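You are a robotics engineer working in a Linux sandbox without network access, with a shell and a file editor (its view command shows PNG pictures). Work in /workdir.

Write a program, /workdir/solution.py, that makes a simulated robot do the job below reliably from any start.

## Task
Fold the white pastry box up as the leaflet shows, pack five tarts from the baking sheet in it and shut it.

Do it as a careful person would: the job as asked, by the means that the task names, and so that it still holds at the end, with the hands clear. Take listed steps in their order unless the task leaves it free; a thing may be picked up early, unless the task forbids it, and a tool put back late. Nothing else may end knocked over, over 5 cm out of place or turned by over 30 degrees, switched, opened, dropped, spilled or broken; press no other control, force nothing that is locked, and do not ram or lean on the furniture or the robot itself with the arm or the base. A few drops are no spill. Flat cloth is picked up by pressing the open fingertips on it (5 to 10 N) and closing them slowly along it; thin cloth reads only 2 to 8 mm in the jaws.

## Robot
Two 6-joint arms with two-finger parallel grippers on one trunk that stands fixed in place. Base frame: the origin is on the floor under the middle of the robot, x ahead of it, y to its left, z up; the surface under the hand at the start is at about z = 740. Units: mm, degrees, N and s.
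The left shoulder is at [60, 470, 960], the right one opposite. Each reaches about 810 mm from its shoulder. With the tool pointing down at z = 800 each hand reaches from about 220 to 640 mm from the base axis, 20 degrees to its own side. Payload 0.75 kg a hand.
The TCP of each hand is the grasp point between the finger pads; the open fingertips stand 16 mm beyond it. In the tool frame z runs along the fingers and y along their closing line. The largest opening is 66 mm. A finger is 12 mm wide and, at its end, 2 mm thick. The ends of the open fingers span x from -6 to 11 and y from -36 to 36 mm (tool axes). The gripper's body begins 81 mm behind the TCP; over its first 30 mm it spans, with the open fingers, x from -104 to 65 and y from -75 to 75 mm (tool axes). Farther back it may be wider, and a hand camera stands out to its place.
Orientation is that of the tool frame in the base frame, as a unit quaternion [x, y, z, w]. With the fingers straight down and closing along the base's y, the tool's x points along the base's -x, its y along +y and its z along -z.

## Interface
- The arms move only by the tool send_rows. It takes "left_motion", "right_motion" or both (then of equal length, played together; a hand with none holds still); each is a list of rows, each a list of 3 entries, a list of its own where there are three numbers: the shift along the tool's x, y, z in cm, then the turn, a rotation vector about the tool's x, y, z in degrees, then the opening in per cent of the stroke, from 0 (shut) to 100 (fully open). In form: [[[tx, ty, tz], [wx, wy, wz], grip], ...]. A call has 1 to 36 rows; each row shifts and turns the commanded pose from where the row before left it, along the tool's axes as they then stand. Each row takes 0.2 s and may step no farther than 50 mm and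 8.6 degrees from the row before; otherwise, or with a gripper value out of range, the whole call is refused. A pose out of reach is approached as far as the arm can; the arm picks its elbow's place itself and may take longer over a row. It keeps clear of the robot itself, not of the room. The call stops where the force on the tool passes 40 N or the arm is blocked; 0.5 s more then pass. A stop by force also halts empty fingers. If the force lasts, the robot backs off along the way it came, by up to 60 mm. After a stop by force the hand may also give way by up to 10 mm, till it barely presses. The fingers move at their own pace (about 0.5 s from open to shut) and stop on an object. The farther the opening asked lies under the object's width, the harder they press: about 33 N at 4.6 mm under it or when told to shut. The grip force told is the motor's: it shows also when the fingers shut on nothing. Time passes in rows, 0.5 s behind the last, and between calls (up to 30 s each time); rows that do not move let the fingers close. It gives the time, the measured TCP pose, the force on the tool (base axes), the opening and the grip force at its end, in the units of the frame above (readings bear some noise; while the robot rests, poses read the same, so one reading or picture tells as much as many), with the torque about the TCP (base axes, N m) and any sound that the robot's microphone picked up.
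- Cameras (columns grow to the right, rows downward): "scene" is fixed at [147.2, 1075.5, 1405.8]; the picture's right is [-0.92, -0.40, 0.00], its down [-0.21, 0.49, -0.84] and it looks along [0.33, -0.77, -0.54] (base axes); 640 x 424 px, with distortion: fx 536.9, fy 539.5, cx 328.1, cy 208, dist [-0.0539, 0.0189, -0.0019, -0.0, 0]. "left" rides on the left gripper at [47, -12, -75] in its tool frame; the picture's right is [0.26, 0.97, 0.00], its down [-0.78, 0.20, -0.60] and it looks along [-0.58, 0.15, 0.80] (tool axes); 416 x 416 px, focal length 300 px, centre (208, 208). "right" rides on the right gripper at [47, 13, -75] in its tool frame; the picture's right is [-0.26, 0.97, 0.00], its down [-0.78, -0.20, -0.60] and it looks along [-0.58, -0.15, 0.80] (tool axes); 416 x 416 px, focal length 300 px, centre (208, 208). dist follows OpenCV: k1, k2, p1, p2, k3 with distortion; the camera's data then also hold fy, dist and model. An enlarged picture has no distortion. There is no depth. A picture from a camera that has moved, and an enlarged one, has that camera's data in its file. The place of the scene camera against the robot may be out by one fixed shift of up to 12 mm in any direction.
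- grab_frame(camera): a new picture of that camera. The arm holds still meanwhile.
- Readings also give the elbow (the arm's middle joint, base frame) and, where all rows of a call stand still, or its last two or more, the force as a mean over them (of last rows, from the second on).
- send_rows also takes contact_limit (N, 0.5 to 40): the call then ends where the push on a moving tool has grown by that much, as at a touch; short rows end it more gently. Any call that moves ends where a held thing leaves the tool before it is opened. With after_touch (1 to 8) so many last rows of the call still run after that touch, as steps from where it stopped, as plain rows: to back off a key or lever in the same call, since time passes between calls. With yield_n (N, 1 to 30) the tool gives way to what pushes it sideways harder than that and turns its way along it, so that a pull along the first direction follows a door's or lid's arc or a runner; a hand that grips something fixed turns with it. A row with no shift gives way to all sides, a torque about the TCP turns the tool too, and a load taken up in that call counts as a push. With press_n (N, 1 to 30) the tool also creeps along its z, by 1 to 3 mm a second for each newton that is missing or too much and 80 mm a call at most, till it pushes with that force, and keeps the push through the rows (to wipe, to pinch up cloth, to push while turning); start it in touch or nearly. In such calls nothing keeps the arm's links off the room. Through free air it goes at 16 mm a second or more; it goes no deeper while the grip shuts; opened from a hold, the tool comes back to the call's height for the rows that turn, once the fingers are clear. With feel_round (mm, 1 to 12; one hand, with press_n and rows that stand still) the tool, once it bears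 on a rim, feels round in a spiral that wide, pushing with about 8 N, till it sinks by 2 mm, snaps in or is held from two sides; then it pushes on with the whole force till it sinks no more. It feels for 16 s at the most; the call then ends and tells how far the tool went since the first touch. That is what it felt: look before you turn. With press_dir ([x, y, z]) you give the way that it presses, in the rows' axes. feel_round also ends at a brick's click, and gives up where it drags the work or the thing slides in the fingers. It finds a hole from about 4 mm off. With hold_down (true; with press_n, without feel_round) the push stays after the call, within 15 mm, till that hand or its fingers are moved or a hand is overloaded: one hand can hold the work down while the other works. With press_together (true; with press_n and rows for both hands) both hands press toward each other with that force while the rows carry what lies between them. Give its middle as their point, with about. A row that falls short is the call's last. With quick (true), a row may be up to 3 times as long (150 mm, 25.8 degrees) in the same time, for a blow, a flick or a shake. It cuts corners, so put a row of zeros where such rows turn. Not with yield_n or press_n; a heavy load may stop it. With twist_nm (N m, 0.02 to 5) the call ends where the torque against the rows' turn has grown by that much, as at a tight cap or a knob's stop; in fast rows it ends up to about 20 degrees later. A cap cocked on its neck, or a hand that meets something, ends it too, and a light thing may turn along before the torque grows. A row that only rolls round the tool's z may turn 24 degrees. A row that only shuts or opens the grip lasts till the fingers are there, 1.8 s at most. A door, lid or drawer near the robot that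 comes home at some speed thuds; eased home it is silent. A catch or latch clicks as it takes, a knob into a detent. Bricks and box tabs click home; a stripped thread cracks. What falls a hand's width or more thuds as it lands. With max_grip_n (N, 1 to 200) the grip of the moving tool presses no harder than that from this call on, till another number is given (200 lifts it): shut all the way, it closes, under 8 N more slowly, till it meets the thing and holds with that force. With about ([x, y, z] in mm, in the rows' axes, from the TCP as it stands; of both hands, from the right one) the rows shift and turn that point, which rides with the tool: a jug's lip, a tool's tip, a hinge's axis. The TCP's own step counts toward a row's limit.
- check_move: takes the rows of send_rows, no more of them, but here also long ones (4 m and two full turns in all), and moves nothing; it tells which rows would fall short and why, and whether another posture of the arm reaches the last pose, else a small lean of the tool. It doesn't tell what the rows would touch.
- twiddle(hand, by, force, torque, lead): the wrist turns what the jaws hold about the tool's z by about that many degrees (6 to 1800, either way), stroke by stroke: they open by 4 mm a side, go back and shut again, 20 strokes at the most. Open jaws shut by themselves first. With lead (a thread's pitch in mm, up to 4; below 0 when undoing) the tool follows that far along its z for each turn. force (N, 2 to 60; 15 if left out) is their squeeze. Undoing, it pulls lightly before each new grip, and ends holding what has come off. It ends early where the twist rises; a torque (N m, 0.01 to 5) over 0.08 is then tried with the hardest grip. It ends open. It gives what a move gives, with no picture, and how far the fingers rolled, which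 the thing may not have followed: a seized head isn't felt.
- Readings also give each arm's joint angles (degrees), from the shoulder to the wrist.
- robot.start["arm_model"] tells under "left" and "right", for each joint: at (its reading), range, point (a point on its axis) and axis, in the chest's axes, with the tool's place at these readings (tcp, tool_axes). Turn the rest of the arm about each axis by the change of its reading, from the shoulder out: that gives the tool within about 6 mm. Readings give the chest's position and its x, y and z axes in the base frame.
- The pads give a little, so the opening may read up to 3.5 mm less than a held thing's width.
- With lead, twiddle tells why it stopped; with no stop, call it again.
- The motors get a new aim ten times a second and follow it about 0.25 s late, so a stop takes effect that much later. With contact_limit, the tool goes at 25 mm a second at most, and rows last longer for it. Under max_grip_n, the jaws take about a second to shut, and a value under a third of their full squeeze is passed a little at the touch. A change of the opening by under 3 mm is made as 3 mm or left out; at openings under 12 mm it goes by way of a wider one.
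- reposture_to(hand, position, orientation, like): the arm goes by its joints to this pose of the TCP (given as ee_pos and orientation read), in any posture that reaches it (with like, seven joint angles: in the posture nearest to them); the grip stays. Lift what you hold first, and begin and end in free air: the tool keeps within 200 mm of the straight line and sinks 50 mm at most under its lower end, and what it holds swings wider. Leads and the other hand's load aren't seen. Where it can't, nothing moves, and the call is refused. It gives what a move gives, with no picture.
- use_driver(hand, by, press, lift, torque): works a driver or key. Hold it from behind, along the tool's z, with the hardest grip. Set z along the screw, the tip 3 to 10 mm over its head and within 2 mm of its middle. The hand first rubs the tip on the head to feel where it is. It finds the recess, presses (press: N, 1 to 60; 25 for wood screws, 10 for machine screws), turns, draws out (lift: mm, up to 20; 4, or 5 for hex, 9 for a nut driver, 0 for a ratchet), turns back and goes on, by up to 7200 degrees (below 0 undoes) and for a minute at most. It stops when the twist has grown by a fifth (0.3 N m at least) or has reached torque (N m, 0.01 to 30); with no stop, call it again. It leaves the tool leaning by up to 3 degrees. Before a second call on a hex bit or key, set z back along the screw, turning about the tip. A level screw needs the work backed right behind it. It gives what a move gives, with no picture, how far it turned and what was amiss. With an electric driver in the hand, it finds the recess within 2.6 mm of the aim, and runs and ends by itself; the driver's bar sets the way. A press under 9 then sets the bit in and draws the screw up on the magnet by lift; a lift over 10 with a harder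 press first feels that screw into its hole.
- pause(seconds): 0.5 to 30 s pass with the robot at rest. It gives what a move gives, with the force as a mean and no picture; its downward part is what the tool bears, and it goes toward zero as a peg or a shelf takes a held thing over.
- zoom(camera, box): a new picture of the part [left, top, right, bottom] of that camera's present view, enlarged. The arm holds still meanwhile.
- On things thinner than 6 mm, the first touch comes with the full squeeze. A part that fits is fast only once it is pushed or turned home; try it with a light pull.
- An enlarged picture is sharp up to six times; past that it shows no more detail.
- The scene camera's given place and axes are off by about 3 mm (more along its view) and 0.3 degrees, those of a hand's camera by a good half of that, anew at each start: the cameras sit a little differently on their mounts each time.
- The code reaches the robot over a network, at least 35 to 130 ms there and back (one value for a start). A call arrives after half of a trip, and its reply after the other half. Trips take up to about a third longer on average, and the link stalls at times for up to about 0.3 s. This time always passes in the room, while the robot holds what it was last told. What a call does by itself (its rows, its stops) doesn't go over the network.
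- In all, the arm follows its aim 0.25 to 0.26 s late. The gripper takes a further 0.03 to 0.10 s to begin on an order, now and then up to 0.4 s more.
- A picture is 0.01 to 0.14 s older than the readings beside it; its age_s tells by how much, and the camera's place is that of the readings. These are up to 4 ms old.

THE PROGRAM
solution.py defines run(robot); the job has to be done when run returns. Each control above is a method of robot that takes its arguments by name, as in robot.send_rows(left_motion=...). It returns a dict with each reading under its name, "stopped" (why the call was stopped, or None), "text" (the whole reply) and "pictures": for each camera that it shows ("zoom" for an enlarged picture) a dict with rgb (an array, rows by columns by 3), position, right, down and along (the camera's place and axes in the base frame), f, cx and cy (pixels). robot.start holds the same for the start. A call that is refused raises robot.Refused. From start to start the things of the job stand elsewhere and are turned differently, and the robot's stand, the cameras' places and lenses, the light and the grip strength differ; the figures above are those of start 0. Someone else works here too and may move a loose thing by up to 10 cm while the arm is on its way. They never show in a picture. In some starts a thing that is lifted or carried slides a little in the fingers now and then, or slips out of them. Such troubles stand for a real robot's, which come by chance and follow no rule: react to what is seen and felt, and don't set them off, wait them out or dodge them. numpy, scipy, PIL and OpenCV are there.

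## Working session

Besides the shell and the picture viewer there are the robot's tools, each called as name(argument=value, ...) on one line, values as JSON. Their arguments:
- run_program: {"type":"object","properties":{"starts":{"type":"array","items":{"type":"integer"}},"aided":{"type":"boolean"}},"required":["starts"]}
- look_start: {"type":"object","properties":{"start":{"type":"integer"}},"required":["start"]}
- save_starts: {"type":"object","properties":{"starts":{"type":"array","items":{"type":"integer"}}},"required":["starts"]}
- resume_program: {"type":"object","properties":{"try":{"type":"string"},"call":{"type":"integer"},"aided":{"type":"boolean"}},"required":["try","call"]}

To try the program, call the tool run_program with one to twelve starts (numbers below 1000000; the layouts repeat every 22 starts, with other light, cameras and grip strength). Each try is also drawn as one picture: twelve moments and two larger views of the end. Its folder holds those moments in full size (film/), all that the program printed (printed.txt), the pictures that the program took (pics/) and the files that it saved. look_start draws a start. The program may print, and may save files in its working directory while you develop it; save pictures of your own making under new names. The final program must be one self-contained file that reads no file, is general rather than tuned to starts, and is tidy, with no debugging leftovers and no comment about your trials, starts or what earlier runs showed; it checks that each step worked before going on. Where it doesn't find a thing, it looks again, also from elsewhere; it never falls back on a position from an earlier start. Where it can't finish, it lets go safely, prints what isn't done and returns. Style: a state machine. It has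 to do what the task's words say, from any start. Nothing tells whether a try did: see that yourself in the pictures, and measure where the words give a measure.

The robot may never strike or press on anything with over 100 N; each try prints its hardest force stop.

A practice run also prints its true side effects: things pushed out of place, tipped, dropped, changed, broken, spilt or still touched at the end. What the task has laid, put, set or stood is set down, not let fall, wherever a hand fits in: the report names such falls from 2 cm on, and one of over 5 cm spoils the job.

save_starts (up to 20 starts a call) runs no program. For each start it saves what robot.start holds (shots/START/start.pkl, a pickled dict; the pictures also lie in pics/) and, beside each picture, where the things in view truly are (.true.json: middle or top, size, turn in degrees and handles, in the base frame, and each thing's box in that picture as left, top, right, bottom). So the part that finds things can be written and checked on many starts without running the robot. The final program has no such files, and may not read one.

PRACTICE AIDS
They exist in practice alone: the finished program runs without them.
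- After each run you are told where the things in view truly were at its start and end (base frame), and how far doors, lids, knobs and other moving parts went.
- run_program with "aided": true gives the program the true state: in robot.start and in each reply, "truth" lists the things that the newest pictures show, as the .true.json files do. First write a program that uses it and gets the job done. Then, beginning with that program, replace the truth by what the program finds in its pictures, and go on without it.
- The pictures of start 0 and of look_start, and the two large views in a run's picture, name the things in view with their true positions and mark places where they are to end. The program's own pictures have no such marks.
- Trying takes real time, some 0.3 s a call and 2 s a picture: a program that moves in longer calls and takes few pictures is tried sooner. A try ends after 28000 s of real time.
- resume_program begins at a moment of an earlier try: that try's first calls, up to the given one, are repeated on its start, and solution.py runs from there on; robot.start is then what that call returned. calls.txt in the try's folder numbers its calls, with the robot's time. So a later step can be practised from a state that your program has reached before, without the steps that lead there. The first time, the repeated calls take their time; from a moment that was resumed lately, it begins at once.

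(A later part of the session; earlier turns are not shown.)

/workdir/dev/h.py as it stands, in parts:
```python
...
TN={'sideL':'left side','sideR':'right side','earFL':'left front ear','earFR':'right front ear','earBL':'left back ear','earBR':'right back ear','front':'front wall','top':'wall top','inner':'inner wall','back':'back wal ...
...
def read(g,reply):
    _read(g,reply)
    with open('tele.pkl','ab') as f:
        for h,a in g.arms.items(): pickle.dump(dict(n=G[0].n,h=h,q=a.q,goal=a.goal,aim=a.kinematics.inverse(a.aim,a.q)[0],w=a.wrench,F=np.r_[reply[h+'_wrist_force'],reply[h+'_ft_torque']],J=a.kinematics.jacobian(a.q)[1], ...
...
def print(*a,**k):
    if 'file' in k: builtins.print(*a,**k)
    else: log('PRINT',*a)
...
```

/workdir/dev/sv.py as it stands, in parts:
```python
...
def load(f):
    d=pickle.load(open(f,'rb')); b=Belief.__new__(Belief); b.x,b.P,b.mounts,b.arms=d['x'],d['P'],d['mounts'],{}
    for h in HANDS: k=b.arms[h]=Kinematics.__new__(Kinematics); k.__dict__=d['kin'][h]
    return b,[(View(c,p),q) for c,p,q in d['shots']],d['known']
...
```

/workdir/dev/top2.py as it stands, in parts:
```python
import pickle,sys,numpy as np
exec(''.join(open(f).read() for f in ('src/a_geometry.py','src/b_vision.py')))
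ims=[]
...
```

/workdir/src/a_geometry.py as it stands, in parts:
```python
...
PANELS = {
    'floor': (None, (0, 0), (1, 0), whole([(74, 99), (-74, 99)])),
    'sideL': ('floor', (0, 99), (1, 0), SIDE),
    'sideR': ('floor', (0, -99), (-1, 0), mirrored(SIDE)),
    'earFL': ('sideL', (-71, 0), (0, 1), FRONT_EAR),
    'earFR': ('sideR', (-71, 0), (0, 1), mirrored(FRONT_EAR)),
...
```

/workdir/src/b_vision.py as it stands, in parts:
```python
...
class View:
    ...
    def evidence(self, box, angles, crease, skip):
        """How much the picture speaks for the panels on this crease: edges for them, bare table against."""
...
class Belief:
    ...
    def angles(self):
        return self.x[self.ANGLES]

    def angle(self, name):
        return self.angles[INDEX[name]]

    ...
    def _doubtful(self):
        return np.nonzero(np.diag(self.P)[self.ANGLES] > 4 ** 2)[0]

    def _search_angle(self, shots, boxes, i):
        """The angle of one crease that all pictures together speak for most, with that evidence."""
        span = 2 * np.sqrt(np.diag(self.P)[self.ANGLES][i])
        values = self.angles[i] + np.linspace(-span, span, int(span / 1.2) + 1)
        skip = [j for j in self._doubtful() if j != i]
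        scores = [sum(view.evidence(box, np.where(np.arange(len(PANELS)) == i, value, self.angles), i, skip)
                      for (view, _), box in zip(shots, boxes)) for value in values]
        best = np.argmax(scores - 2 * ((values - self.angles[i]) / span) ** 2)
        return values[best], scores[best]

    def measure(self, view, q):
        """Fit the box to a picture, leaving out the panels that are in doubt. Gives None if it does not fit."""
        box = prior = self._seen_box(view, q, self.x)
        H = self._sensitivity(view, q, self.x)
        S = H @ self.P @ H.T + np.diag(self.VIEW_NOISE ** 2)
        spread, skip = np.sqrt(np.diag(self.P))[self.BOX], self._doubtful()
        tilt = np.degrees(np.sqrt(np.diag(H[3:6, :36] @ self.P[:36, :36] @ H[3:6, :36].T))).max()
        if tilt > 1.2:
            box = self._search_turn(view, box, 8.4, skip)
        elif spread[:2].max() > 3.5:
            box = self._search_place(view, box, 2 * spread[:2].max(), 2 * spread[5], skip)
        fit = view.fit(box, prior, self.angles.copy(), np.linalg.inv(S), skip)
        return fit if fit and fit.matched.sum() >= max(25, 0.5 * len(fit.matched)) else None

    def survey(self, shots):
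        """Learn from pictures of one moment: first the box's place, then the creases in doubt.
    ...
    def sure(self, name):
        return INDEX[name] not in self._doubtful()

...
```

```bash
cd /workdir && cat src/e_tarts.py src/f_job.py; cat dev/h.py dev/s.py
```

```text
# ---------------------------------------------------------------- the tarts and their sheet

# in the order of packing: u, v and the tool's yaw in the box frame, so that the fingers clear walls and neighbours
SLOTS = np.array([(-24, -19, -19), (-23, 42, 35), (32, 57, -121), (18, -57, -91), (35, -2, 58)], float)
TART_GRIP, GENTLE = TABLE + 11.5, 3.5


def finger_room(place, yaw, others, box):
    """How far the open fingers round a tart stay from other tarts and from the tray's walls."""
    def fingers(width, depth):
        return place + np.array([(x, y) for x in (-width, 0, width) for y in (-depth, depth)]) @ rz(yaw)[:2, :2].T
    room = min([np.linalg.norm(fingers(8, 39) - other, axis=1).min() - TART_RADIUS for other in others] + [15])
    u, v, _ = apply(inv(box), np.c_[fingers(16, 50), np.zeros(6)]).T
    return min(room, (np.maximum(np.abs(u) - 68, np.abs(v) - 97) * (-1 if in_tray(box, place) else 1)).min())


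def in_tray(box, place, margin=0.0):
    u, v, _ = apply(inv(box), (*place, TABLE))
    return -68 + margin < u < 74 - margin and abs(v) < 99 - margin


class Packer(Hands):
    """Moves of the right hand at the tarts and the baking sheet."""

    def __init__(self, robot):
        super().__init__(robot)
        self.sheet, self.sheet_moved = None, False

    def look_down(self, target, distance=300):
        """A picture from straight above a place on the table, with the camera's pose."""
        target = np.r_[target[:2], TABLE]
        way = target[:2] - (60, -470)
        turn = tool(bearing(way), np.interp(np.linalg.norm(way), (480, 720), (-14, 14)), bearing(way))
        self.travel({'right': self.viewpoint('right', turn, target, distance)}, FULL_GAP, max_grip_n=200)
        return self.view('right')

    def tarts_in(self, shot, middle):
        return find_tarts(shot[0], self.belief.camera_pose(*shot), middle)

    def pick(self, place, others, turn):
        """Grip a tart gently and lift it, after a last look from just above. Tells whether it is in the fingers."""
        yaw = max(np.r_[-30:151:10.0], key=lambda a: finger_room(place, a, others, self.box) - abs(a - turn) / 60)

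        def at(z):
            return touch(np.eye(4), np.r_[place, z], reaching('right', place, yaw))
        self.travel({'right': at(TABLE + 85).place}, FULL_GAP, max_grip_n=200)
        near = [tart for tart in self.tarts_in(self.view('right'), place) if np.linalg.norm(tart - place) < 15]
        if not near:
            return False
        place = near[0]
        self.move('right', at(TART_TOP + 8))
        self.settle('right')
        self.move('right', at(TART_GRIP), mm=7)
        self.settle('right')
        self.grip(['right'], 0, 2, max_grip_n=GENTLE)
        self.probe('gripped')
        self.move('right', at(TART_GRIP + 56), mm=14)
        return 36 < self.arms['right'].gap < 58

    def set_down(self, slot):
        def at(z):
            return touch(self.box, np.r_[slot[:2], z - self.box[2, 3]], tool(slot[2]))
        self.move('right', at(TART_GRIP + 56), mm=25)
        self.settle('right')
        self.move('right', at(TART_GRIP + 22), mm=12)
        self.settle('right', mm=1)
        self.move('right', at(TART_GRIP - 2), mm=5)
        self.settle('right')
        self.probe('down')
        self.grip(['right'], 62, 2)
        self.move('right', at(TART_GRIP + 75), mm=15)

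    def see_sheet(self):
        """Find the sheet from right over it, taking of its two like headings the nearer to the last. Gives its tarts."""
        for target in ([] if self.sheet is None else [self.sheet[:2, 3]]) + [(440, -130), (440, -300), (540, -80), (350, -80)]:
            for _ in range(3):
                shot = self.look_down(np.asarray(target, float), 330)
                sheet, share = find_sheet(shot[0], self.belief.camera_pose(*shot), target)
                if share > 0.4 and np.linalg.norm(sheet[:2, 3] - target) < 45:
                    turned = self.sheet is not None and sheet[:2, 0] @ self.sheet[:2, 0] < 0
                    self.sheet = sheet @ pose(turn=rz(180 * turned))
                    return self.tarts_in(shot, target)
                if share < 0.2:
                    break
                target = np.clip(sheet[:2, 3], (300, -400), (600, 20))
        raise Trouble('the baking sheet is not in sight')

    def slide_sheet(self, tarts, way):
        """Pinch the sheet's rim where no tart is near and slide it through these poses, unless it has been moved."""
        sheet = self.sheet

        def merit(rim):
            room = min([np.linalg.norm(apply(sheet @ rim, (0, -16, 0))[:2] - tart) for tart in tarts] + [48])
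            far = max(np.linalg.norm((frame @ rim)[:2, 3] - (60, -470)) for frame in [sheet] + way)
            beyond = max(0, -335 - (sheet @ rim)[1, 3])
            return 10 * room - 5 * beyond - 0.3 * far - 10 * max(0, far - 550) - 0.5 * abs(rim[:2, 3] @ rim[:2, 0])
        rim = max((pose(turn=rz(turn)) @ pose((along * SHEET[turn // 90 % 2], SHEET[1 - turn // 90 % 2] - 2, 0))
                   for turn in range(0, 360, 90) for along in (0, 0.32, -0.32)), key=merit)
        yaws = [bearing((frame @ rim)[:2, 0]) for frame in (sheet, way[-1])]
        flip = min((0, 180), key=lambda flip: max(abs(wrapped(yaw + flip - 35)) for yaw in yaws))

        def at(frame, w, press=0):
            return touch(frame @ rim, np.array([0, 0, w]), tool(flip), (0, 0, -press))
        self.travel({'right': at(sheet, 110).place}, FULL_GAP, max_grip_n=200)
        shot = self.view('right')
        finger = apply(sheet @ rim, (0, -16, 0))[:2]
        if not rim_shows(shot[0], self.belief.camera_pose(*shot), sheet @ rim) or any(
                np.linalg.norm(tart - finger) < 36 for tart in self.tarts_in(shot, finger)):
            return
        self.move('right', Stop(at(sheet, 50).place, 22), at(sheet, 17))
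        self.settle('right')
        self.move('right', at(sheet, 4.5), at(sheet, 4.5, 3), mm=4)
        self.grip(['right'], 0, 2)
        self.probe('rim')
        self.sheet, self.sheet_moved = way[-1], True
        self.move('right', *[at(frame, 4.5) for start, end in zip([sheet] + way, way) for frame in between(start, end, 14, 3.5)])
        self.probe('slid')
        self.grip(['right'], 20)
        self.move('right', at(way[-1], 80))


# ---------------------------------------------------------------- the job

WORK_PLACE, FRONT_PLACE, WING_PLACE, PACK_PLACE = (385, 30, 0), (435, 18, 0), (275, 10, 0), (370, -100, 90)
PARKING = np.array([465.0, -298.0, TABLE])
# the tool's yaw, lean and the lean's bearing, then the place looked at in the box frame and its distance
CALIBRATION = {'left': [(-20, 0, 0, 0, 0, 300), (20, 20, 180, -40, 40, 220), (-60, 10, -60, 120, -40, 230),
                        (-100, 15, -100, 0, -60, 230), (30, 20, -90, -20, -20, 250), (0, 0, 0, 0, -60, 170)],
               'right': [(75, 25, 70, 0, -40, 380), (30, 30, 70, 60, -80, 260), (120, 25, 70, -30, -60, 280),
                         (75, 15, 70, -30, -110, 260)]}
SIDES, WINGS = {'left': 'sideL', 'right': 'sideR'}, {'left': 'wingL', 'right': 'wingR'}
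EAR_PAIRS = [{'left': 'earFL', 'right': 'earBR'}, {'left': 'earBL', 'right': 'earFR'}]


class Job(Packer):
    """The state machine.

    A state tells whether its goal shows as reached. If not, it makes one attempt, looks at the outcome and is
    entered again.
    """
    # state: what it is to bring about, and how often it may be entered
    STATES = {
        'calibrate': ('finding the box', 4),
        'clear': ('moving the baking sheet aside', 6),
        'place': ('sliding the blank between the hands', 8),
        'sides': ('raising the sides', 10),
        'ears': ('turning in the ears', 7),
        'front': ('raising the front wall', 9),
        'roll': ('rolling the inner wall into its slots', 5),
        'wings': ("folding the lid's wings", 12),
        'back': ('raising the back wall', 7),
        'flap': ("folding the lid's flap", 5),
        'pack': ('packing five tarts', 16),
        'shut': ('shutting the lid', 6),
        'make_room': ("pushing the box off the baking sheet's place", 5),
        'put_back': ('putting the baking sheet back', 6),
    }

    def __init__(self, robot):
        super().__init__(robot)
        self.calibrated = self.locked = False
        self.to_do, self.home = list(self.STATES), None
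        self.attempts = dict.fromkeys(PANELS, 0)

    def run(self):
        while self.to_do:
            if not any(self.enter(self.to_do[0]) for _ in range(self.STATES[self.to_do[0]][1])):
                print('Not done:', '; '.join(self.STATES[state][0] for state in self.to_do))
                break
            self.to_do.pop(0)
        self.withdraw()

    def enter(self, state):
        try:
            return getattr(self, state)()
        except (Trouble, self.robot.Refused) as trouble:
            print(f'While {self.STATES[state][0]}: {trouble}')
        try:
            self.let_go()
            self.recover()
        except (Trouble, self.robot.Refused) as trouble:
            print(f'While looking again: {trouble}')
        return False

    def let_go(self):
        self.holding = None
        self.play({hand: [(arm.goal, np.zeros(6), min(FULL_GAP, arm.gap + 22))] * 2 for hand, arm in self.arms.items()},
                  max_grip_n=200)

    def recover(self):
        if self.belief.angle('sideL') < 20 and self.belief.angle('sideR') < 20:
            self.rise()
            self.find_flat_box()
        self.inspect((40, 0, 20))

    def withdraw(self):
        try:
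            self.let_go()
            self.rise()
            for hand in HANDS:
                self.aside(hand)
        except (Trouble, self.robot.Refused) as trouble:
            print(f'While withdrawing: {trouble}')

    def stands(self, name, least):
        return self.belief.sure(name) and self.belief.angle(name) >= least

    def lies_at(self, x, y, heading, mm=16):
        return np.linalg.norm(self.box[:2, 3] - (x, y)) < mm and abs(wrapped(bearing(self.box[:2, 0]) - heading)) < mm / 3

    def find_flat_box(self):
        view = self.view('scene')[0]
        place, share = find_blank(view, self.belief.camera_pose(view, None))
        if share < 0.25:
            raise Trouble('the blank is not in sight')
        self.belief.expect_box(*place, 8, 3)
        self.belief.survey([(view, None)])

    def calibrate(self):
        """Find the blank, and learn each arm's errors from several views of it."""
        if self.calibrated:
            return True
        self.swing('right', pose((330, -250, 980), tool(20)))
        self.swing('left', pose((280, 330, 1000), tool(-20)))
        self.find_flat_box()
        for hand, views in CALIBRATION.items():
            seen = 0
            for yaw, lean, toward, u, v, distance in views:
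                self.move(hand, self.viewpoint(hand, tool(yaw, lean, toward), apply(self.box, (u, v, 0)), distance), mm=42)
                if not self.look(hand):
                    self.find_flat_box()
                    seen -= not self.look(hand)
                seen += 1
            self.aside(hand)
            if seen < 3:
                raise Trouble(f'the {hand} camera does not make out the blank')
        self.calibrated = True

    def sheet_lies_at(self, goal):
        off = to_twist(inv(goal) @ self.sheet)
        return np.linalg.norm(off[:2]) < 13 and abs(np.degrees(off[5])) < 6

    def clear(self):
        """The sheet lies where the box has to be folded: slide it aside, with its long side pointing ahead."""
        tarts = self.see_sheet()
        if not self.sheet_moved:
            self.home = self.sheet
        goal = pose(PARKING, rz(90 if self.sheet[1, 0] > 0 else -90))
        if self.sheet_lies_at(goal):
            return True
        self.slide_sheet(tarts, [pose((self.sheet[:3, 3] + PARKING) / 2, self.sheet[:3, :3]), goal])

    def place(self):
        if self.lies_at(*WORK_PLACE):
            return True
        self.slide_box(*WORK_PLACE[:2])
        self.inspect((40, 0, 0))

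    def sides(self):
        for hand, name in SIDES.items():
            if not self.stands(name, 80):
                if not self.lies_at(*WORK_PLACE, 26):
                    return self.place()
                for ear in ('earF', 'earB'):
                    self.belief.expect_angle(ear + name[-1], -22, 17)
                self.fold_over(hand, name, -10, 45, 156, 131)
                return self.inspect()
        return True

    def ears(self):
        for pair in EAR_PAIRS:
            if not all(self.stands(name, 76) for name in pair.values()):
                self.turn_ears(pair)
                return self.inspect()
        return True

    def front(self):
        if self.stands('front', 30):
            return True
        if self.lies_at(*FRONT_PLACE):
            self.raise_front()
        else:
            self.slide_box(*FRONT_PLACE[:2])
        self.inspect((-40, 0, 0))

    def roll(self):
        if self.locked:
            return True
        if self.roll_front():
            self.inspect()
            self.seat_front()
            self.locked = True
        else:
            self.inspect()

    def wings(self):
        for hand, name in WINGS.items():
            if not self.stands(name, 86):
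                if self.lies_at(*WING_PLACE, 22):
                    more = 7 * self.attempts[name] * self.stands(name, 60)
                    self.fold_over(hand, name, 185, 36.7, 153 + more, 120, force=6)
                    self.attempts[name] += self.belief.angle(name) > 15
                else:
                    self.carry(*WING_PLACE)
                return self.inspect((130, 0, 0))
        return True

    def back(self):
        if self.stands('back', 30):
            return True
        if self.lies_at(*PACK_PLACE):
            self.raise_lid(205, 106)
            self.inspect((60, 0, 60))
        else:
            self.carry(*PACK_PLACE)
            self.inspect((130, 0, 0))

    def flap(self):
        if self.stands('flap', 30):
            return True
        self.fold_flap()
        self.inspect((60, 0, 60))

    def pack(self):
        """Look into the tray, then move one tart: first one that lies amiss in it, else one from outside."""
        self.aside('left')
        shot = self.look_down(self.box[:2, 3])
        self.belief.doubt_box(4, 2)
        if not self.belief.survey([shot]):
            raise Trouble('the box has moved')
        inside = [tart for tart in self.tarts_in(shot, self.box[:2, 3]) if in_tray(self.box, tart)]
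        places = apply(self.box, SLOTS * (1, 1, 0))[:, :2]
        apart = np.linalg.norm(places[:, None] - np.reshape(inside, (1, -1, 2)), axis=2)
        free, amiss = SLOTS[~(apart < 9).any(1)], [tart for tart, off in zip(inside, apart.T) if off.min() >= 9]
        if len(inside) >= 5 and all(in_tray(self.box, tart, 33) for tart in amiss):
            return True
        tarts = inside if amiss else self.find_loose_tarts()
        tart = amiss[0] if amiss else min(tarts, key=lambda tart: tart[1])
        if self.pick(tart, [other for other in tarts if other is not tart], free[0, 2] + bearing(self.box[:2, 0])):
            self.set_down(free[0])

    def find_loose_tarts(self):
        for target in (self.sheet[:2, 3], (520, -170), (330, -260), (560, -300), (520, -40)):
            tarts = [tart for tart in self.tarts_in(self.look_down(np.asarray(target, float)), target)
                     if not in_tray(self.box, tart)]
            if tarts:
                return tarts
        raise Trouble('no tart is in sight')

    def shut(self):
        if self.stands('back', 82) and self.stands('lid', 173 - self.belief.angle('back')):
            return True
        self.shut_lid()
        for name, angle, spread in (('back', 85, 3.9), ('lid', 72, 18), ('flap', 70, 14)):
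            self.belief.expect_angle(name, angle, spread)
        self.inspect((0, 0, 20))

    def make_room(self):
        edge = apply(self.home, [(*SHEET * (a, b), 0) for a in (1, -1) for b in (1, -1)])[:, 1].max()
        short = edge + 25 - apply(self.box, [(-76, v, 0) for v in (-101, 101)])[:, 1].min()
        if short < 12:
            return True
        self.push_box(short)
        self.inspect((0, 0, 20))

    def put_back(self):
        tarts = self.see_sheet()
        if self.sheet_lies_at(self.home):
            return True
        self.slide_sheet(tarts, [pose((self.sheet[:3, 3] + self.home[:3, 3]) / 2, self.home[:3, :3]), self.home])


def run(robot):
    Job(robot).run()

# ---- dev harness
import pickle, time, os, glob, traceback
np.set_printoptions(precision=1,suppress=True,linewidth=220)
def log(*a):
    with open('log.txt','a') as f: print(*a,file=f)
class Counted:
    def __init__(s,r): s.r=r; s.n=0; s.start=r.start; s.Refused=r.Refused; s.truth=[]; s.known={}; G[0]=s
    def __getattr__(s,k):
        def f(**kw):
            out=getattr(s.r,k)(**kw); s.n+=1
            if out.get('pictures') and 'truth' in out:
                s.truth=out['truth']; s.known.update({t['name']:t for t in s.truth})
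            snd=[l for l in out.get('text','').split('\n') if not l.startswith(('left_','right_','clock','chest','taken','stops so far')) and 'allow a turn' not in l]
            if snd and k not in('zoom','grab_frame'): log('   >>',s.n,str(snd)[:230])
            return out
        return f
TN={'sideL':'left side','sideR':'right side','earFL':'left front ear','earFR':'right front ear','earBL':'left back ear','earBR':'right back ear','front':'front wall','top':'wall top','inner':'inner wall','back':'back wall','lid':'lid','flap':'lid flap','wingL':'left lid wing','wingR':'right lid wing'}
def tang(g,n): return g.robot.known.get('white pastry box '+TN[n],{}).get('now',0)
def tbox(g):
    t=g.robot.known.get('white pastry box'); return f"[{t['centre'][0]:.0f},{t['centre'][1]:.0f},{t['yaw']+90:.0f}"+(f",tilt{t['tilt']}]" if t['tilt'] else ']') if t else '[?]'
def tstr(g,names=TN): return tbox(g)+' '+' '.join(f'{n}={tang(g,n):.0f}' for n in names if abs(tang(g,n))>1.5)
def bstr(g):
    b=g.belief
    return f"box{b.x[b.BOX][[0,1,5]].round()}{tbox(g)} "+' '.join(f'{n}={tang(g,n):.0f}'+(f'(seen {b.angle(n):.0f}{"" if b.sure(n) else "?"})' if abs(b.angle(n)-tang(g,n))>3 or not b.sure(n) else '') for n in TN if max(abs(b.angle(n)),abs(tang(g,n)))>2.5)
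_survey=Belief.survey; NPIC=[0]; G=[None]
def overlay(b,shots,h=480):
    ims=[]
    for v,q in shots:
        k=h/v.size[1]; im=cv2.resize((255*(v.rgb/255)**.8).astype(np.uint8),None,fx=k,fy=k,interpolation=cv2.INTER_AREA); _,p,t,o,c=v.edges(b._seen_box(v,q,b.x),b.angles)
        for px in v.pixels(p): cv2.circle(im,tuple(int(a) for a in (px+.5)*k),1,(255,0,0),-1)
        ims.append(im[:h])
    return np.hstack(ims)[...,::-1]
def survey(s,shots):
    NPIC[0]+=1
    if len(shots)>1: pickle.dump(dict(x=s.x.copy(),P=s.P.copy(),mounts=s.mounts,kin={h:k.__dict__ for h,k in s.arms.items()},known=G[0].known,shots=[(v.camera,dict(rgb=v.rgb,position=v.told[:3,3],right=v.told[:3,0],down=v.told[:3,1],along=v.told[:3,2],f=v.focal[0],fy=v.focal[1],cx=v.centre[0]+.5,cy=v.centre[1]+.5),q) for v,q in shots]),open(f'survey{NPIC[0]:03d}.pkl','wb'))
    n=_survey(s,shots); cv2.imwrite(f'fit{NPIC[0]:03d}.jpg',overlay(s,shots))
    log(f'   survey {NPIC[0]}: {n} of {len(shots)} fit')
    return n
Belief.survey=survey
def mark(g,name):
    b=g.belief; r=g.robot
    pickle.dump(dict(clock=g.reply['clock'],n=r.n,known=r.known,x=b.x,P=b.P,mounts=b.mounts,kin={h:k.__dict__ for h,k in b.arms.items()},arms={h:{k:v for k,v in a.__dict__.items() if k!='kinematics'} for h,a in g.arms.items()},extra={k:v for k,v in g.__dict__.items() if k not in('robot','belief','arms','reply','scene')}),open(f'mark_{name}.pkl','wb'))
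    log(f'MARK {name} call {r.n} t={g.reply["clock"]:.0f}',bstr(g))
def restore(robot,run,name,cls=None):
    d=pickle.load(open(glob.glob(f'/workdir/runs/{run}*/mark_{name}.pkl')[0],'rb')); cls=cls or Job
    g=cls.__new__(cls); g.robot=Counted(robot); g.robot.n=d['n']; g.robot.known=d.get('known',{}); g.reply=robot.start; g.heard=''; b=g.belief=Belief.__new__(Belief)
    b.x,b.P,b.mounts,b.arms=d['x'],d['P'],d['mounts'],{}; g.arms={}
    for h in HANDS:
        k=b.arms[h]=Kinematics.__new__(Kinematics); k.__dict__=d['kin'][h]; g.arms[h]=Arm(k); g.arms[h].__dict__.update(d['arms'][h])
    g.__dict__.update(d['extra']); g.scene=View('scene',g.robot.grab_frame(camera='scene')['pictures']['scene'])
    return g
def which(robot,runs,name):
    """the mark among these runs whose hands stand where this resumed try begins"""
    best=(1e9,None)
    for f in sum([glob.glob(f'/workdir/runs/{r}*/mark_{name}.pkl') for r in runs.split()],[]):
        d=pickle.load(open(f,'rb')); best=min(best,(sum(np.abs(np.degrees(d['arms'][h]['q'])-np.array(robot.start[h+'_joint angles'])[Kinematics.JOINTS]).sum() for h in HANDS),f.split('/')[-2]))
    log('from',best[1],name,round(best[0],1)); return best[1]
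def shot(g,tag,pt=(0,0,30),w=170):
    v=g.close_up(apply(g.box,pt),w)[0]
    im=(255*(v.rgb/255)**.7).astype(np.uint8); NPIC[0]+=1; cv2.putText(im,f'{NPIC[0]} {tag}',(5,20),0,.6,(255,255,0),2)
    cv2.imwrite(f'snap{NPIC[0]:03d}.jpg',im[...,::-1])
LAST={}; SHOT=[True]
def probe(g,tag,**k):
    if SHOT[0]: shot(g,tag,**k)
    g.robot.grab_frame(camera='scene')
    Bi=inv(g.box); o=[]
    for h in HANDS:
        a=g.arms[h]
        if g.at(h)[2,3]<860 or np.abs(a.wrench).max()>0: o.append(f"{h[0]}:lag{apply(Bi@g.bound_for(h),(2,0,16))-apply(Bi@g.at(h),(2,0,16))} F{np.array(g.reply[h+'_wrist_force']).round()} g{a.gap:.0f}")
    ch=[n for n in TN if abs(tang(g,n)-LAST.get(n,0))>2.5]; LAST.update({n:tang(g,n) for n in ch})
    log(f'  {NPIC[0]}',tag,tbox(g),*[f'{n}={tang(g,n):.0f}' for n in ch],*o)
Hands.probe=probe
def step(g,name,f,*a,look=(),**k):
    try: f(*a,**k)
    except Trouble as e: log('TROUBLE',e); g.probe('trouble')
    g.inspect(*look); mark(g,name)
def guarded(f):
    def run(robot):
        try: f(robot)
        except Exception: log(traceback.format_exc()[-700:])
    return run
def keep(g,hand,name):
    v,q=g.view(hand); pickle.dump(dict(pic=dict(rgb=v.rgb,position=v.told[:3,3],right=v.told[:3,0],down=v.told[:3,1],along=v.told[:3,2],f=v.focal[0],cx=208,cy=208),camera=g.belief.camera_pose(v,q),truth=g.robot.truth,gap=g.arms[hand].gap,hand=hand),open(f'keep_{name}.pkl','wb'))
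_read=Rig.read
def read(g,reply):
    _read(g,reply)
    with open('tele.pkl','ab') as f:
        for h,a in g.arms.items(): pickle.dump(dict(n=G[0].n,h=h,q=a.q,goal=a.goal,aim=a.kinematics.inverse(a.aim,a.q)[0],w=a.wrench,F=np.r_[reply[h+'_wrist_force'],reply[h+'_ft_torque']],J=a.kinematics.jacobian(a.q)[1],stopped=reply['stopped']),f)
Rig.read=read

_enter=Job.enter; STOP=[None]
class Halt(Exception): pass
def others(g):
    t=g.robot.known.get('baking sheet'); return f"sheet{t['centre'][:2]},{t['yaw']}" if t else ''
def enter(g,state):
    if state==STOP[0]: raise Halt()
    if G[0].n!=LAST.get('n'): mark(g,str(G[0].n))
    LAST['n']=G[0].n; log('STATE',state,G[0].n,others(g) if state in('clear','place','pack','put_back') else '')
    return _enter(g,state)
Job.enter=enter
import builtins
def print(*a,**k):
    if 'file' in k: builtins.print(*a,**k)
    else: log('PRINT',*a)
def ttarts(g):
    t=g.robot.known['white pastry box']; B=inv(pose(t['centre'],rz(t['yaw']+90)))
    return [(*apply(B,x['centre']).round().astype(int).tolist(),)+((x['tilt'],) if x.get('tilt') else ()) for x in g.robot.truth if x['name']=='tart' and np.linalg.norm(apply(B,x['centre']))<120]
_shut=Job.shut_lid
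def shut_lid(g): log('TARTS',LAST.get('tarts')); _shut(g)
Job.shut_lid=shut_lid
_ld=Packer.look_down
def look_down(g,*a):
    s=_ld(g,*a); NPIC[0]+=1; cv2.imwrite(f'snap{NPIC[0]:03d}.jpg',s[0].rgb[...,::-1])
    if 'white pastry box' in g.robot.known: LAST['tarts']=ttarts(g)
    log(f'  {NPIC[0]} look_down',np.round(a[0]),LAST.get('tarts') or ''); return s
Packer.look_down=look_down
@guarded
def run(robot):
    if robot.start['clock']<1: g=Job(Counted(robot))
    else:
        best=(1e9,)
        for f in sorted(glob.glob('/workdir/runs/*/mark_[0-9]*.pkl'))[-2500:]:
            d=pickle.load(open(f,'rb'))
            best=min(best,(abs(d.get('clock',0)-robot.start['clock'])*.01+sum(np.abs(np.degrees(d['arms'][h]['q'])-np.array(robot.start[h+'_joint angles'])[Kinematics.JOINTS]).sum() for h in HANDS),f))
        log('from',best); g=restore(robot,best[1].split('/')[-2],best[1].split('mark_')[1][:-4]); HOOK[0](g)
    try: g.run(); log('END',g.reply['clock'],bstr(g),others(g))
    except Halt: mark(g,str(G[0].n)); log('HALT')
HOOK=[lambda g:None]
import sys,glob,re
# s.py run : one line of states a try
for d in sorted(glob.glob(f'runs/{sys.argv[1]}*')):
    try: L=open(d+'/log.txt').read().split('\n')
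    except OSError: continue
    seq=[]
    for l in L:
        if l.startswith('STATE'):
            _,s,n=l.split()[:3]
            if seq and seq[-1][0]==s: seq[-1][1]+=1
            else: seq.append([s,1,n])
    usual=dict(calibrate=2,clear=2,place=3,sides=3,ears=3,front=3,roll=2,wings=4,back=3,flap=2,pack=6,shut=2,make_room=2,put_back=2)
    print(d[5:],' '.join(f'{s}x{k}@{n}' for s,k,n in seq if k>usual[s]),'| last',*(seq[-1] if seq else ''))
    for l in L:
        if l.startswith(('PRINT','TARTS')) or 'Error' in l: print('    ',l[:int(sys.argv[2]) if len(sys.argv)>2 else 150])
        if l.startswith('END'): print('    ',re.sub(r'(side|ear|front|top|inner)\w*=(8[3-9]|9[0-7])(\(seen \d+\??\))? ?','',l)[:200])
```

```bash
cd /workdir && python dev/s.py 063 && cat dev/l.py dev/tl.py dev/b.sh && python dev/l.py 063_start13 place 200 m | head -40
```

```text
063_start0 placex8@45 earsx7@168 | last ears 7 168
     PRINT While turning in the ears: the right hand does not reach [465. -15. 864.]
     PRINT While turning in the ears: the right hand does not reach [465. -15. 864.]
     PRINT While turning in the ears: the right hand does not reach [465. -15. 864.]
     PRINT While turning in the ears: the right hand does not reach [465. -15. 864.]
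     PRINT While turning in the ears: the right hand does not reach [465. -15. 864.]
     PRINT While turning in the ears: the right hand does not reach [465. -14. 864.]
     PRINT While turning in the ears: the right hand does not reach [465. -15. 864.]
     PRINT Not done: turning in the ears; raising the front wall; rolling the inner wall into its slots; folding the lid's wings; raising the back wall; fo
     END 340.8 box[387.  31.  -5.][388,35,-5] sideR=6(seen 112) earFL=-26 earFR=0 earBL=-26 earBR=0(seen 45?) sheet[466.0, -291.0],-88.0
063_start13 placex8@44 frontx7@209 wingsx12@335 | last wings 12 335
     PRINT While raising the front wall: a move was stopped: stopped in row 5 (left hand): the force on the tool passed its limit at 40 N (the readings are
     PRINT Not done: folding the lid's wings; raising the back wall; folding the lid's flap; packing five tarts; shutting the lid; pushing the box off the 
     END 1067.0 box[274.   9.  -2.][276,14,-2] wingL=127(seen 79) sheet[471.0, -300.0],-91.0
063_start3 placex7@44 wingsx5@291 | last put_back 2 653
     TARTS [(-25, -18, 11), (-25, 43, 11), (31, 56, 11), (17, -58, 11), (34, -2, 11)]
     END 1056.2 box[379. 168.  89.][385,169,90] back=87(seen 83) lid=92 flap=87(seen 45) wingL=91 wingR=97 sheet[396.0, -70.0],15.0
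063_start7 placex8@44 earsx4@164 frontx5@240 wingsx5@353 | last put_back 2 713
     TARTS [(-27, -17, 11), (-25, 44, 11), (30, 58, 11), (17, -56, 11), (34, -2, 11)]
     END 1181.3 box[378. -33.  88.][382,-39,89] back=87 lid=93 flap=87(seen 47) wingL=88 wingR=98 sheet[385.0, -273.0],6.0
import sys,glob,re
# l.py run state [width] : the log of these states, with unchanged angles left out
for d in sorted(glob.glob(f'runs/{sys.argv[1]}*')):
    on=False; last={}; print('##',d[5:])
    for l in open(d+'/log.txt').read().split('\n'):
        if l.startswith('MARK'):
            w=re.findall(r'(\w+)=(-?\d+)(\(seen[^)]*\))?',l.split(']',2)[-1]); ch=[f'{a}={b}{c}' for a,b,c in w if a not in last or abs(int(b)-last[a][0])>2 or (c and not last[a][1]) or '?' in c]; last.update({a:(int(b),c) for a,b,c in w})
            l='M'+l.split()[1]+' '+re.sub(r'[. ]+',' ',l[l.index('box')+3:l.index(']',l.index(']')+1)+1])+' '+' '.join(ch)
        if l.startswith('STATE'): on=l.split()[1] in sys.argv[2].split(','); continue
        if on and not re.match(r'\s+survey \d+: (\d) of \1',l):
            l=re.sub(r'\.(?=[ \]])','',re.sub(r' +',' ',l)).replace('[ ','[').replace(' ]',']').replace('lag','')
            if len(sys.argv)>4 and sys.argv[4]=='m': 
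                if l[:1]=='M': print(l[:int(sys.argv[3])],end='; ')
            else: print(l[:int(sys.argv[3]) if len(sys.argv)>3 else 170])
    print()
import sys,pickle,glob,numpy as np
exec(''.join(open(f).read() for f in sorted(glob.glob('src/[a-f]_*')))); np.set_printoptions(precision=0,suppress=True,linewidth=200)
d=glob.glob(f'runs/{sys.argv[1]}')[0]; a,b=map(int,sys.argv[2:4]); hands=sys.argv[4] if len(sys.argv)>4 else 'lr'
ms=sorted(glob.glob(d+'/mark_[0-9]*'),key=lambda f:int(f.split('_')[-1][:-4])); m=pickle.load(open([f for f in ms if int(f.split('_')[-1][:-4])<=a][-1],'rb'))
B=Belief.__new__(Belief); B.x=m['x']; B.arms={}
for h in HANDS: B.arms[h]=Kinematics.__new__(Kinematics); B.arms[h].__dict__=m['kin'][h]
f=open(d+'/tele.pkl','rb')
while True:
    try: t=pickle.load(f)
    except EOFError: break
    if a<=t['n']<=b and t['h'][0] in hands:
        p=[apply(B.tool_pose(t['h'],t[k]),TIP)-(0,0,740) for k in('q','goal','aim')]
        print(t['n'],t['h'][0],'at',p[0],'goal-',p[1]-p[0],'aim-',p[2]-p[0],'ff',t['w'][:3],'F',t['F'][:3],'STOP' if t['stopped'] else '')
#!/bin/bash
cd /workdir; cat src/[a-f]_* dev/h.py $(for f in "$@"; do echo dev/$f.py; done) > solution.py; python -m py_compile solution.py
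## 063_start13
M54 [387 41 -28][393,42,-28] ; M63 [391 45 -10][397,47,-10] ; M72 [393 42 -7][400,44,-7] ; M81 [394 40 -6][401,43,-6] ; M90 [392 39 -6][399,42,-6] ; M99 [392 37 -5][400,41,-6] ; M108 [391 38 -5][399,42,-5] ; 
```

```bash
cd /workdir && for s in 0 3 7; do echo == $s; python dev/l.py 063_start$s place 170 m | cut -c1-170 | head -24; done
```

```text
== 0
## 063_start0
M55 [386 34 -8][386,38,-8] ; M64 [386 33 -7][387,38,-7] ; M73 [387 33 -7][388,38,-6] ; M82 [387 33 -6][387,37,-6] ; M91 [386 33 -6][387,37,-5] ; M100 [386 33 -5][387,37,-
== 3
## 063_start3
M54 [397 43 27][402,48,27] ; M63 [395 19 8][401,22,8] ; M72 [395 20 7][402,23,7] ; M81 [395 21 6][402,23,6] ; M90 [394 22 5][401,24,6] ; M99 [394 22 5][402,24,5] ; 
== 7
## 063_start7
M54 [386 36 34][388,34,35] ; M63 [392 18 12][395,14,12] ; M72 [394 19 8][397,15,8] ; M81 [395 20 6][399,15,6] ; M90 [394 21 6][398,15,6] ; M99 [394 22 6][398,15,6] ; M108
```

```bash
cd /workdir && python dev/tl.py 063_start3 54 72; python dev/tl.py 063_start13 209 216; grep -n "STOP\|stopped" runs/063_start13/log.txt | head
```

```text
55 l at [513. 171. 102.] goal- [-1. -2. -0.] aim- [ 6. -5.  8.] ff [0. 0. 0.] F [-8.  6.  2.] 
55 r at [400.   5. 102.] goal- [ 0.  0. -0.] aim- [ 4.  6. 10.] ff [0. 0. 0.] F [-7. -9.  1.] 
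56 l at [512. 171.  16.] goal- [ 1. -1. -0.] aim- [ 3. -2.  3.] ff [0. 0. 0.] F [ 0. -1.  4.] 
56 r at [398.   4.  15.] goal- [2. 1. 0.] aim- [3. 4. 5.] ff [0. 0. 0.] F [1. 1. 4.] 
57 l at [511. 171.   5.] goal- [ 1. -2. -1.] aim- [ -7.   5. -12.] ff [ 0.  0. -9.] F [ 1. -0. 16.] 
57 r at [398.   4.   4.] goal- [2. 1. 0.] aim- [ -4.  -7. -12.] ff [ 0.  0. -9.] F [-2. -2. 14.] 
58 l at [546.  90.  20.] goal- [-1. -0. -4.] aim- [11. -7. 31.] ff [0. 0. 0.] F [ 5. -5. -6.] 
58 r at [372.  -5.  18.] goal- [-2.  0. -2.] aim- [ 6. 10. 26.] ff [0. 0. 0.] F [ 2.  1. -7.] 
59 l at [523. 127. 112.] goal- [-1. -0. -2.] aim- [ 4. -2. 23.] ff [0. 0. 0.] F [ 13. -10.  -3.] 
59 r at [ 357. -121.  110.] goal- [-3.  2. -0.] aim- [ 1.  4. 14.] ff [0. 0. 0.] F [ 7.  6. -4.] 
60 l at [293.  62. 186.] goal- [ 2.  0. -1.] aim- [ 3. -0. 15.] ff [0. 0. 0.] F [ 3. -5. -3.] 
60 r at [ 418. -130.  163.] goal- [-1.  2.  1.] aim- [3. 4. 8.] ff [0. 0. 0.] F [-8. -6. -1.] 
64 l at [549. 100. 103.] goal- [-2. -1. -1.] aim- [ 4. -4. 10.] ff [0. 0. 0.] F [-8.  5.  2.] 
64 r at [386. -19. 102.] goal- [ 0.  0. -1.] aim- [4. 6. 9.] ff [0. 0. 0.] F [-6. -8.  2.] 
65 l at [547.  99.  16.] goal- [-0. -0. -1.] aim- [ 3. -0.  4.] ff [0. 0. 0.] F [ 2. -2.  3.] 
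65 r at [385. -21.  15.] goal- [1. 2. 1.] aim- [2. 4. 5.] ff [0. 0. 0.] F [-1. -0.  3.] 
66 l at [547.  99.   6.] goal- [ 0. -0. -1.] aim- [ -7.   7. -14.] ff [ 0.  0. -9.] F [ 6. -5. 14.] 
66 r at [385. -21.   4.] goal- [1. 2. 1.] aim- [ -6.  -6. -11.] ff [ 0.  0. -9.] F [ 2.  2. 14.] 
67 l at [548.  90.  19.] goal- [-2. -0. -3.] aim- [10. -7. 31.] ff [0. 0. 0.] F [ 4. -5. -7.] 
67 r at [372.  -5.  19.] goal- [-2. -1. -4.] aim- [ 7.  9. 25.] ff [0. 0. 0.] F [ 4.  5. -6.] 
68 l at [524. 126. 111.] goal- [-1.  0. -1.] aim- [ 4. -2. 24.] ff [0. 0. 0.] F [ 13. -10.  -3.] 
68 r at [ 355. -120.  109.] goal- [-0. -0.  0.] aim- [ 3.  2. 15.] ff [0. 0. 0.] F [ 6.  7. -2.] 
69 l at [295.  60. 186.] goal- [ 1.  1. -0.] aim- [ 1.  1. 15.] ff [0. 0. 0.] F [  5. -10.  -1.] 
69 r at [ 419. -131.  163.] goal- [-1.  2.  0.] aim- [3. 4. 8.] ff [0. 0. 0.] F [-8. -7.  0.] 
210 l at [381.  71.  99.] goal- [-3. -1.  2.] aim- [ 2. -6. 10.] ff [0. 0. 0.] F [-4.  4.  2.] 
210 r at [545. -41. 103.] goal- [ 0.  2. -1.] aim- [ 5.  7. 12.] ff [0. 0. 0.] F [-11. -10.   2.] 
211 l at [379.  71.  14.] goal- [-1. -1.  2.] aim- [ 1. -1.  5.] ff [0. 0. 0.] F [ 2. -1.  4.] 
211 r at [543. -41.  16.] goal- [ 2.  2. -0.] aim- [3. 5. 6.] ff [0. 0. 0.] F [1. 2. 3.] 
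212 l at [378.  71.   2.] goal- [ 0. -1.  2.] aim- [-5.  8. -8.] ff [ 0.  0. -9.] F [ 3. -4. 10.] 
212 r at [543. -42.   3.] goal- [2. 3. 1.] aim- [ -7.  -4. -15.] ff [ 0.  0. -9.] F [-5. -3. 15.] 
213 l at [390.  63.   3.] goal- [ 30. -10.  12.] aim- [ 38. -21.  39.] ff [0. 0. 0.] F [ 7. -7.  2.] STOP
213 r at [560. -40.   4.] goal- [35. -2. 11.] aim- [46.  8. 55.] ff [0. 0. 0.] F [ 6.  4. -1.] STOP
214 l at [390.  61.   7.] goal- [ 1.  2. -4.] aim- [ 6. -4.  9.] ff [0. 0. 0.] F [ 7. -8. -7.] 
214 r at [557. -36.  10.] goal- [ 3. -4. -6.] aim- [10.  1. 17.] ff [0. 0. 0.] F [ 6.  5. -4.] 
215 l at [369. 126. 118.] goal- [ 0.  0. -8.] aim- [ 4. -2.  6.] ff [0. 0. 0.] F [ 7. -8. -3.] 
215 r at [ 517. -121.  126.] goal- [ -2.  -3. -16.] aim- [ 3. -2.  8.] ff [0. 0. 0.] F [11.  8. -2.] 
216 l at [299.  61. 218.] goal- [  1.   2. -13.] aim- [ 3. -2.  8.] ff [0. 0. 0.] F [-0. -2. -4.] 
216 r at [ 423. -125.  198.] goal- [ -0.  -3. -16.] aim- [2. 1. 8.] ff [0. 0. 0.] F [ 2.  2. -6.] 
74:   >> 213 ['stopped in row 5 (left hand): the force on the tool passed its limit at 40 N (the readings are from after the stop); the commanded pose is now the measured one']
75:PRINT While raising the front wall: a move was stopped: stopped in row 5 (left hand): the force on the tool passed its limit at 40 N (the readings are from after the stop); the commanded pose is now the measured one
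```

```bash
cd /workdir && ls dev | tr '\n' ' '; ls runs/063_start0*/survey* | wc -l; ls runs/06[1-3]*/survey* | wc -l; cat dev/sv.py; nproc; cat dev/dry.py | head -70
```

```text
a1.py a2.py a3.py a4.py a5.py a6.py a7.py b.sh cal1.pkl calib.py d1.py d2.py d3.py dry.py e0.py e1.py e10.py e11.py e12.py e13.py e14.py e15.py e16.py e17.py e18.py e19.py e2.py e20.py e21.py e22.py e23.py e24.py e25.py e26.py e27.py e28.py e29.py e3.py e4.py e5.py e6.py e7.py e8.py e9.py fold.py geo.py h.py k0.py l.py lay.pkl lay.py lay2.py lay3.py leaf.png m0.png m1.png m1.py mont.py old_flap.py old_moves.py old_shut.py s.py sheet.py stitch.py sv.py t1.py tele.py tl.py top.png top.py top2.py top3.py top_raw.png v.png v0.py where.py 24
107
# sv.py file [name=value,spread ...]: re-run a saved survey offline
import pickle,sys,glob,time,numpy as np
exec(''.join(open(f).read() for f in sorted(glob.glob('src/[a-b]_*')))); np.set_printoptions(precision=0,suppress=True,linewidth=200)
h=open('dev/h.py').read(); exec(h[h.index('TN='):h.index('def tang')]); exec(h[h.index('def overlay'):h.index('def survey')])
def load(f):
    d=pickle.load(open(f,'rb')); b=Belief.__new__(Belief); b.x,b.P,b.mounts,b.arms=d['x'],d['P'],d['mounts'],{}
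    for h in HANDS: k=b.arms[h]=Kinematics.__new__(Kinematics); k.__dict__=d['kin'][h]
    return b,[(View(c,p),q) for c,p,q in d['shots']],d['known']
def show(b,known):
    t=lambda n: known.get('white pastry box '+TN[n],{}).get('now',0); c=known['white pastry box']
    return f"box{b.x[b.BOX][[0,1,5]]}[{c['centre'][0]:.0f},{c['centre'][1]:.0f},{c['yaw']+90:.0f}] "+' '.join(f'{n}={t(n):.0f}({b.angle(n):.0f}{"" if b.sure(n) else "?"})' for n in TN if max(abs(b.angle(n)),abs(t(n)))>2.5)
if __name__=='__main__':
    b,shots,known=load(glob.glob(f'runs/{sys.argv[1]}*/survey{int(sys.argv[2]):03d}.pkl')[0])
    for a in sys.argv[3:]: n,v=a.split('='); b.expect_angle(n,*map(float,v.split(',')))
    t=time.time(); print(b.survey(shots),show(b,known),f'{time.time()-t:.1f}s'); cv2.imwrite('dev/v.png',overlay(b,shots))
2
import pickle,sys,glob,numpy as np
from scipy.spatial import cKDTree
exec(''.join(open(f).read() for f in sorted(glob.glob('src/[a-f]_*')))); np.set_printoptions(precision=0,suppress=True,linewidth=200)
def boxpts(x,y,z,d=7):
    a=[np.linspace(*r,max(2,int(abs(r[1]-r[0])/d)+1)) for r in (x,y,z)]; P=np.stack(np.meshgrid(*a,indexing='ij'),-1); m=np.ones(P.shape[:3],bool); m[1:-1,1:-1,1:-1]=0; return P[m]
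BODY=np.vstack([boxpts((-25,25),(-75,75),(-103,-81)),boxpts((25,65),(-26,26),(-98,-74)),boxpts((-110,-62),(-23,23),(-142,-97)),boxpts((-62,-30),(-18,18),(-140,-108)),boxpts((-33,25),(-30,30),(-135,-103)),boxpts((-36,36),(-36,36),(-225,-135),10)])
def finger():
    o=[]
    for z in np.arange(16,-82,-5.):
        d=16-z; th=min(2.5+.4*d,30); x0=max(-3-.48*d,-35); x1=min(7+.25*d+(8 if d>62 else 0),30)
        if d>78: x0,x1=-20,20
        o+=[(x,y,z) for x in np.linspace(x0,x1,max(3,int((x1-x0)/6))) for y in (0,th)]+[(x,th/2,z) for x in (x0,x1)]
    return np.array(o)
FP=finger()
def cloud(g,h,q,gap,skip=0):
    T=g.belief.tool_pose(h,q); f=FP[FP[:,2]<=16-skip]+(0,gap/2,0); _,pts,_=g.belief.arms[h].chain(q); w=apply(T,(0,0,-200)); e=pts[2]+(pts[3]-pts[2])*0; d=(w-e)/np.linalg.norm(w-e); a=np.cross(d,(0,0,1)); a/=np.linalg.norm(a); b=np.cross(a,d)
    arm=[w-d*s+32*(a*c+b*n) for s in range(-20,260,14) for c,n in map(unit,range(0,360,30))]
    return np.vstack([apply(T,np.vstack([BODY,f,f*(1,-1,1)])),arm])
PP=[(np.argwhere(m[::3,::3])[:,::-1]*3-MASK_ORIGIN) for m in MASKS]
class R: start=pickle.load(open('shots/0/start.pkl','rb'))
def dry(cls):
    class D(cls):
        def __init__(s):
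            cls.__init__(s,R); s.rec={}; s.rows=0
            for a in s.arms.values(): a.gap=66
        def note(s,k,v,info=''):
            if k not in s.rec or v<s.rec[k][0]: s.rec[k]=(v,f'{s.rows}{info}')
        def play(s,plans,**o):
            for k in range(max(map(len,plans.values()))):
                s.rows+=1
                for h,rows in plans.items():
                    a=s.arms[h]; q,a.wrench,a.opening=rows[min(k,len(rows)-1)]; s.note('-jstep',-np.degrees(np.abs(q-a.q).max()),h[0]); a.q=a.goal=q; a.gap=a.opening
                    m=np.degrees(np.minimum(q-a.kinematics.limits[:,0],a.kinematics.limits[:,1]-q)); s.note('limit',m.min(),f'{h[0]}j{m.argmin()}'); s.note('sing',abs(np.degrees(q[4])),h[0]+str(np.degrees(q)))
                    s.note('reach',612-np.linalg.norm(apply(s.at(h),(0,0,-200))-(60,470*SIGN[h],960)),h[0])
                C={h:cloud(s,h,a.q,a.opening,25) for h,a in s.arms.items()}
                d=cKDTree(C['left']).query(C['right'],distance_upper_bound=150)[0]; p=C['right'][d.argmin()]; s.note('hands',d.min(),f"b{apply(inv(s.box),p)}l{apply(inv(s.at('left')),p)}r{apply(inv(s.at('right')),p)}".replace('.','').replace('  ',' '))
                fr=s.box@panel_frames(s.belief.angles)
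                for h in plans:
                    c=C[h]; s.note('table',c[:,2].min()-740,h[0]); s.note('platform',np.hypot(np.maximum(c[:,0]-182,0),np.maximum(c[:,2]-833,0)).min(),h[0]); t=cKDTree(c)
                    for i,n in enumerate(PANELS):
                        if n not in s.ignore: s.note('card',t.query(apply(fr[i],np.c_[PP[i],np.zeros(len(PP[i]))]),distance_upper_bound=60)[0].min()-1.5,h[0]+n)
        ignore=()
        def settle(s,*a,**k): pass
        def wait(s,t): s.rows+=int(t*5)
        def probe(s,*a,**k): pass
        def look(s,h): return True
        def view(s,h): pass
        def close_up(s,*a): pass
        def swing(s,h,T): a=s.arms[h]; a.q=a.goal=s.posture(h,T)
        def set(s,**k):
            for n,v in k.items(): s.belief.expect_angle(n,v,1)
        def do(s,name,f,*a,ignore=(),**k):
            s.rec={}; s.rows=0; s.ignore=ignore; err=''
            try: f(*a,**k)
            except Trouble as e: err=e
            lim={'-jstep':-16,'limit':12,'sing':15,'reach':25,'hands':45,'table':8,'platform':25,'card':15}
            print(f'{name} [{s.rows}]',*[f'{k}={v:.0f}@{i}' for k,(v,i) in s.rec.items() if v<lim[k]],err)
    g=D(); g.belief.survey=lambda shots:3; g.belief.expect_box(375,40,0,1,1); g.swing('left',pose([300,400,980],tool(-20))); g.swing('right',pose([330,-250,980],tool(20))); return g
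def best_hold(g,hand,f,us,vs,states=({},),leans=(10,18,26,34),yaws=range(-180,180,30),towards=(45,65,85,105),top=5,fixed=()):
    """search holder poses against the sweep of the other hand during f (run with a dummy hold)"""
    sweep=[]; hold,play=g.hold,g.play; on=[0]; saved=g.belief.x.copy()
    def h2(*a,**k): on[0]=1
    def p2(plans,**o):
        play(plans,**o); a=OTHER[hand]
        if list(plans)==[hand]: on[0]=0
        if on[0] and a in plans: sweep.extend(cloud(g,a,q,op)[::2] for q,w,op in plans[a][::2])
    g.aside(hand); g.hold,g.play=h2,p2; g.ignore=PANELS; f(); g.hold,g.play=hold,play; T=cKDTree(np.vstack(sweep)); card=[]
    for st in states:
        g.belief.x=saved.copy(); g.set(**st); fr=g.box@panel_frames(g.belief.angles); card+=[apply(fr[i],np.c_[PP[i],np.zeros(len(PP[i]))]) for i in range(1,len(PANELS)) if list(PANELS)[i] not in fixed]
    g.belief.x=saved; card=np.vstack(card); Cd=cKDTree(card[card[:,2]>748]); out=[]; Fx=cKDTree(np.vstack([apply(fr[INDEX[n]],np.c_[PP[INDEX[n]],np.zeros(len(PP[INDEX[n]]))]) for n in fixed]+[np.zeros((1,3))]))
```

```bash
cd /workdir && cp -r src src_063 && python - <<'E'
import re
p='src/b_vision.py'; s=open(p).read()
old=s[s.index("        span = 2 * np.sqrt(np.diag(self.P)[self.ANGLES][i])"):s.index("    def measure(")]
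new='''        values = np.arange(-50 if 'ear' in list(PANELS)[i] else -5, 126, 2.4)
        unlikely = np.minimum((values - self.angles[i]) ** 2 / (2 * np.diag(self.P)[self.ANGLES][i]), 6)
        skip = [j for j in self._doubtful() if j != i]
        scores = [sum(view.evidence(box, np.where(np.arange(len(PANELS)) == i, value, self.angles), i, skip)
                      for (view, _), box in zip(shots, boxes)) for value in values] - unlikely
        return values[scores.argmax()], scores.max()

'''
s=s.replace(old,new); open(p,'w').write(s)
E
cat > dev/reg.py <<'E'
# reg.py pattern : re-run all saved surveys, list creases that come out wrong or unsure
import sys; sys.path.insert(0,'dev')
from sv import *
from multiprocessing import Pool
def one(f):
    b,shots,known=load(f); doubt=[list(PANELS)[i] for i in b._doubtful()]
    if not doubt: return None
    t=time.time(); n=b.survey(shots); tr=lambda n: known.get('white pastry box '+TN[n],{}).get('now',0)
    bad=[f'{k}={tr(k):.0f}({b.angle(k):.0f}{"" if b.sure(k) else "?"})' for k in PANELS if abs(b.angle(k)-tr(k))>5 or not b.sure(k)]
    return f[5:-4],n,len(doubt),bad,time.time()-t
fs=[]; last=None
for f in sorted(glob.glob(f'runs/{sys.argv[1]}*/survey*.pkl')):
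    k=pickle.load(open(f,'rb'))['shots'][0][1]['rgb'].sum()
    if k!=last: fs.append(f)
    last=k
R=[r for r in Pool(2).map(one,fs) if r]
for r in R:
    if r[3] or r[1]<2: print(*r[:3],*r[3])
print(len(R),'surveys',np.mean([r[4] for r in R]).round(1),'s')
E
OMP_NUM_THREADS=1 python dev/reg.py 063
```

```text
multiprocessing.pool.RemoteTraceback: 
"""
Traceback (most recent call last):
  File "/workdir/dev/reg.py", line 9, in one
    bad=[f'{k}={tr(k):.0f}({b.angle(k):.0f}{"" if b.sure(k) else "?"})' for k in PANELS if abs(b.angle(k)-tr(k))>5 or not b.sure(k)]
                                                                                                          ~~^^^
  File "/workdir/dev/reg.py", line 8, in <lambda>
    t=time.time(); n=b.survey(shots); tr=lambda n: known.get('white pastry box '+TN[n],{}).get('now',0)
                                                                                 ~~^^^
KeyError: 'floor'
"""

The above exception was the direct cause of the following exception:

Traceback (most recent call last):
  File "/workdir/dev/reg.py", line 16, in <module>
    R=[r for r in Pool(2).map(one,fs) if r]
                  ~~~~~~~~~~~^^^^^^^^
KeyError: 'floor'
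```

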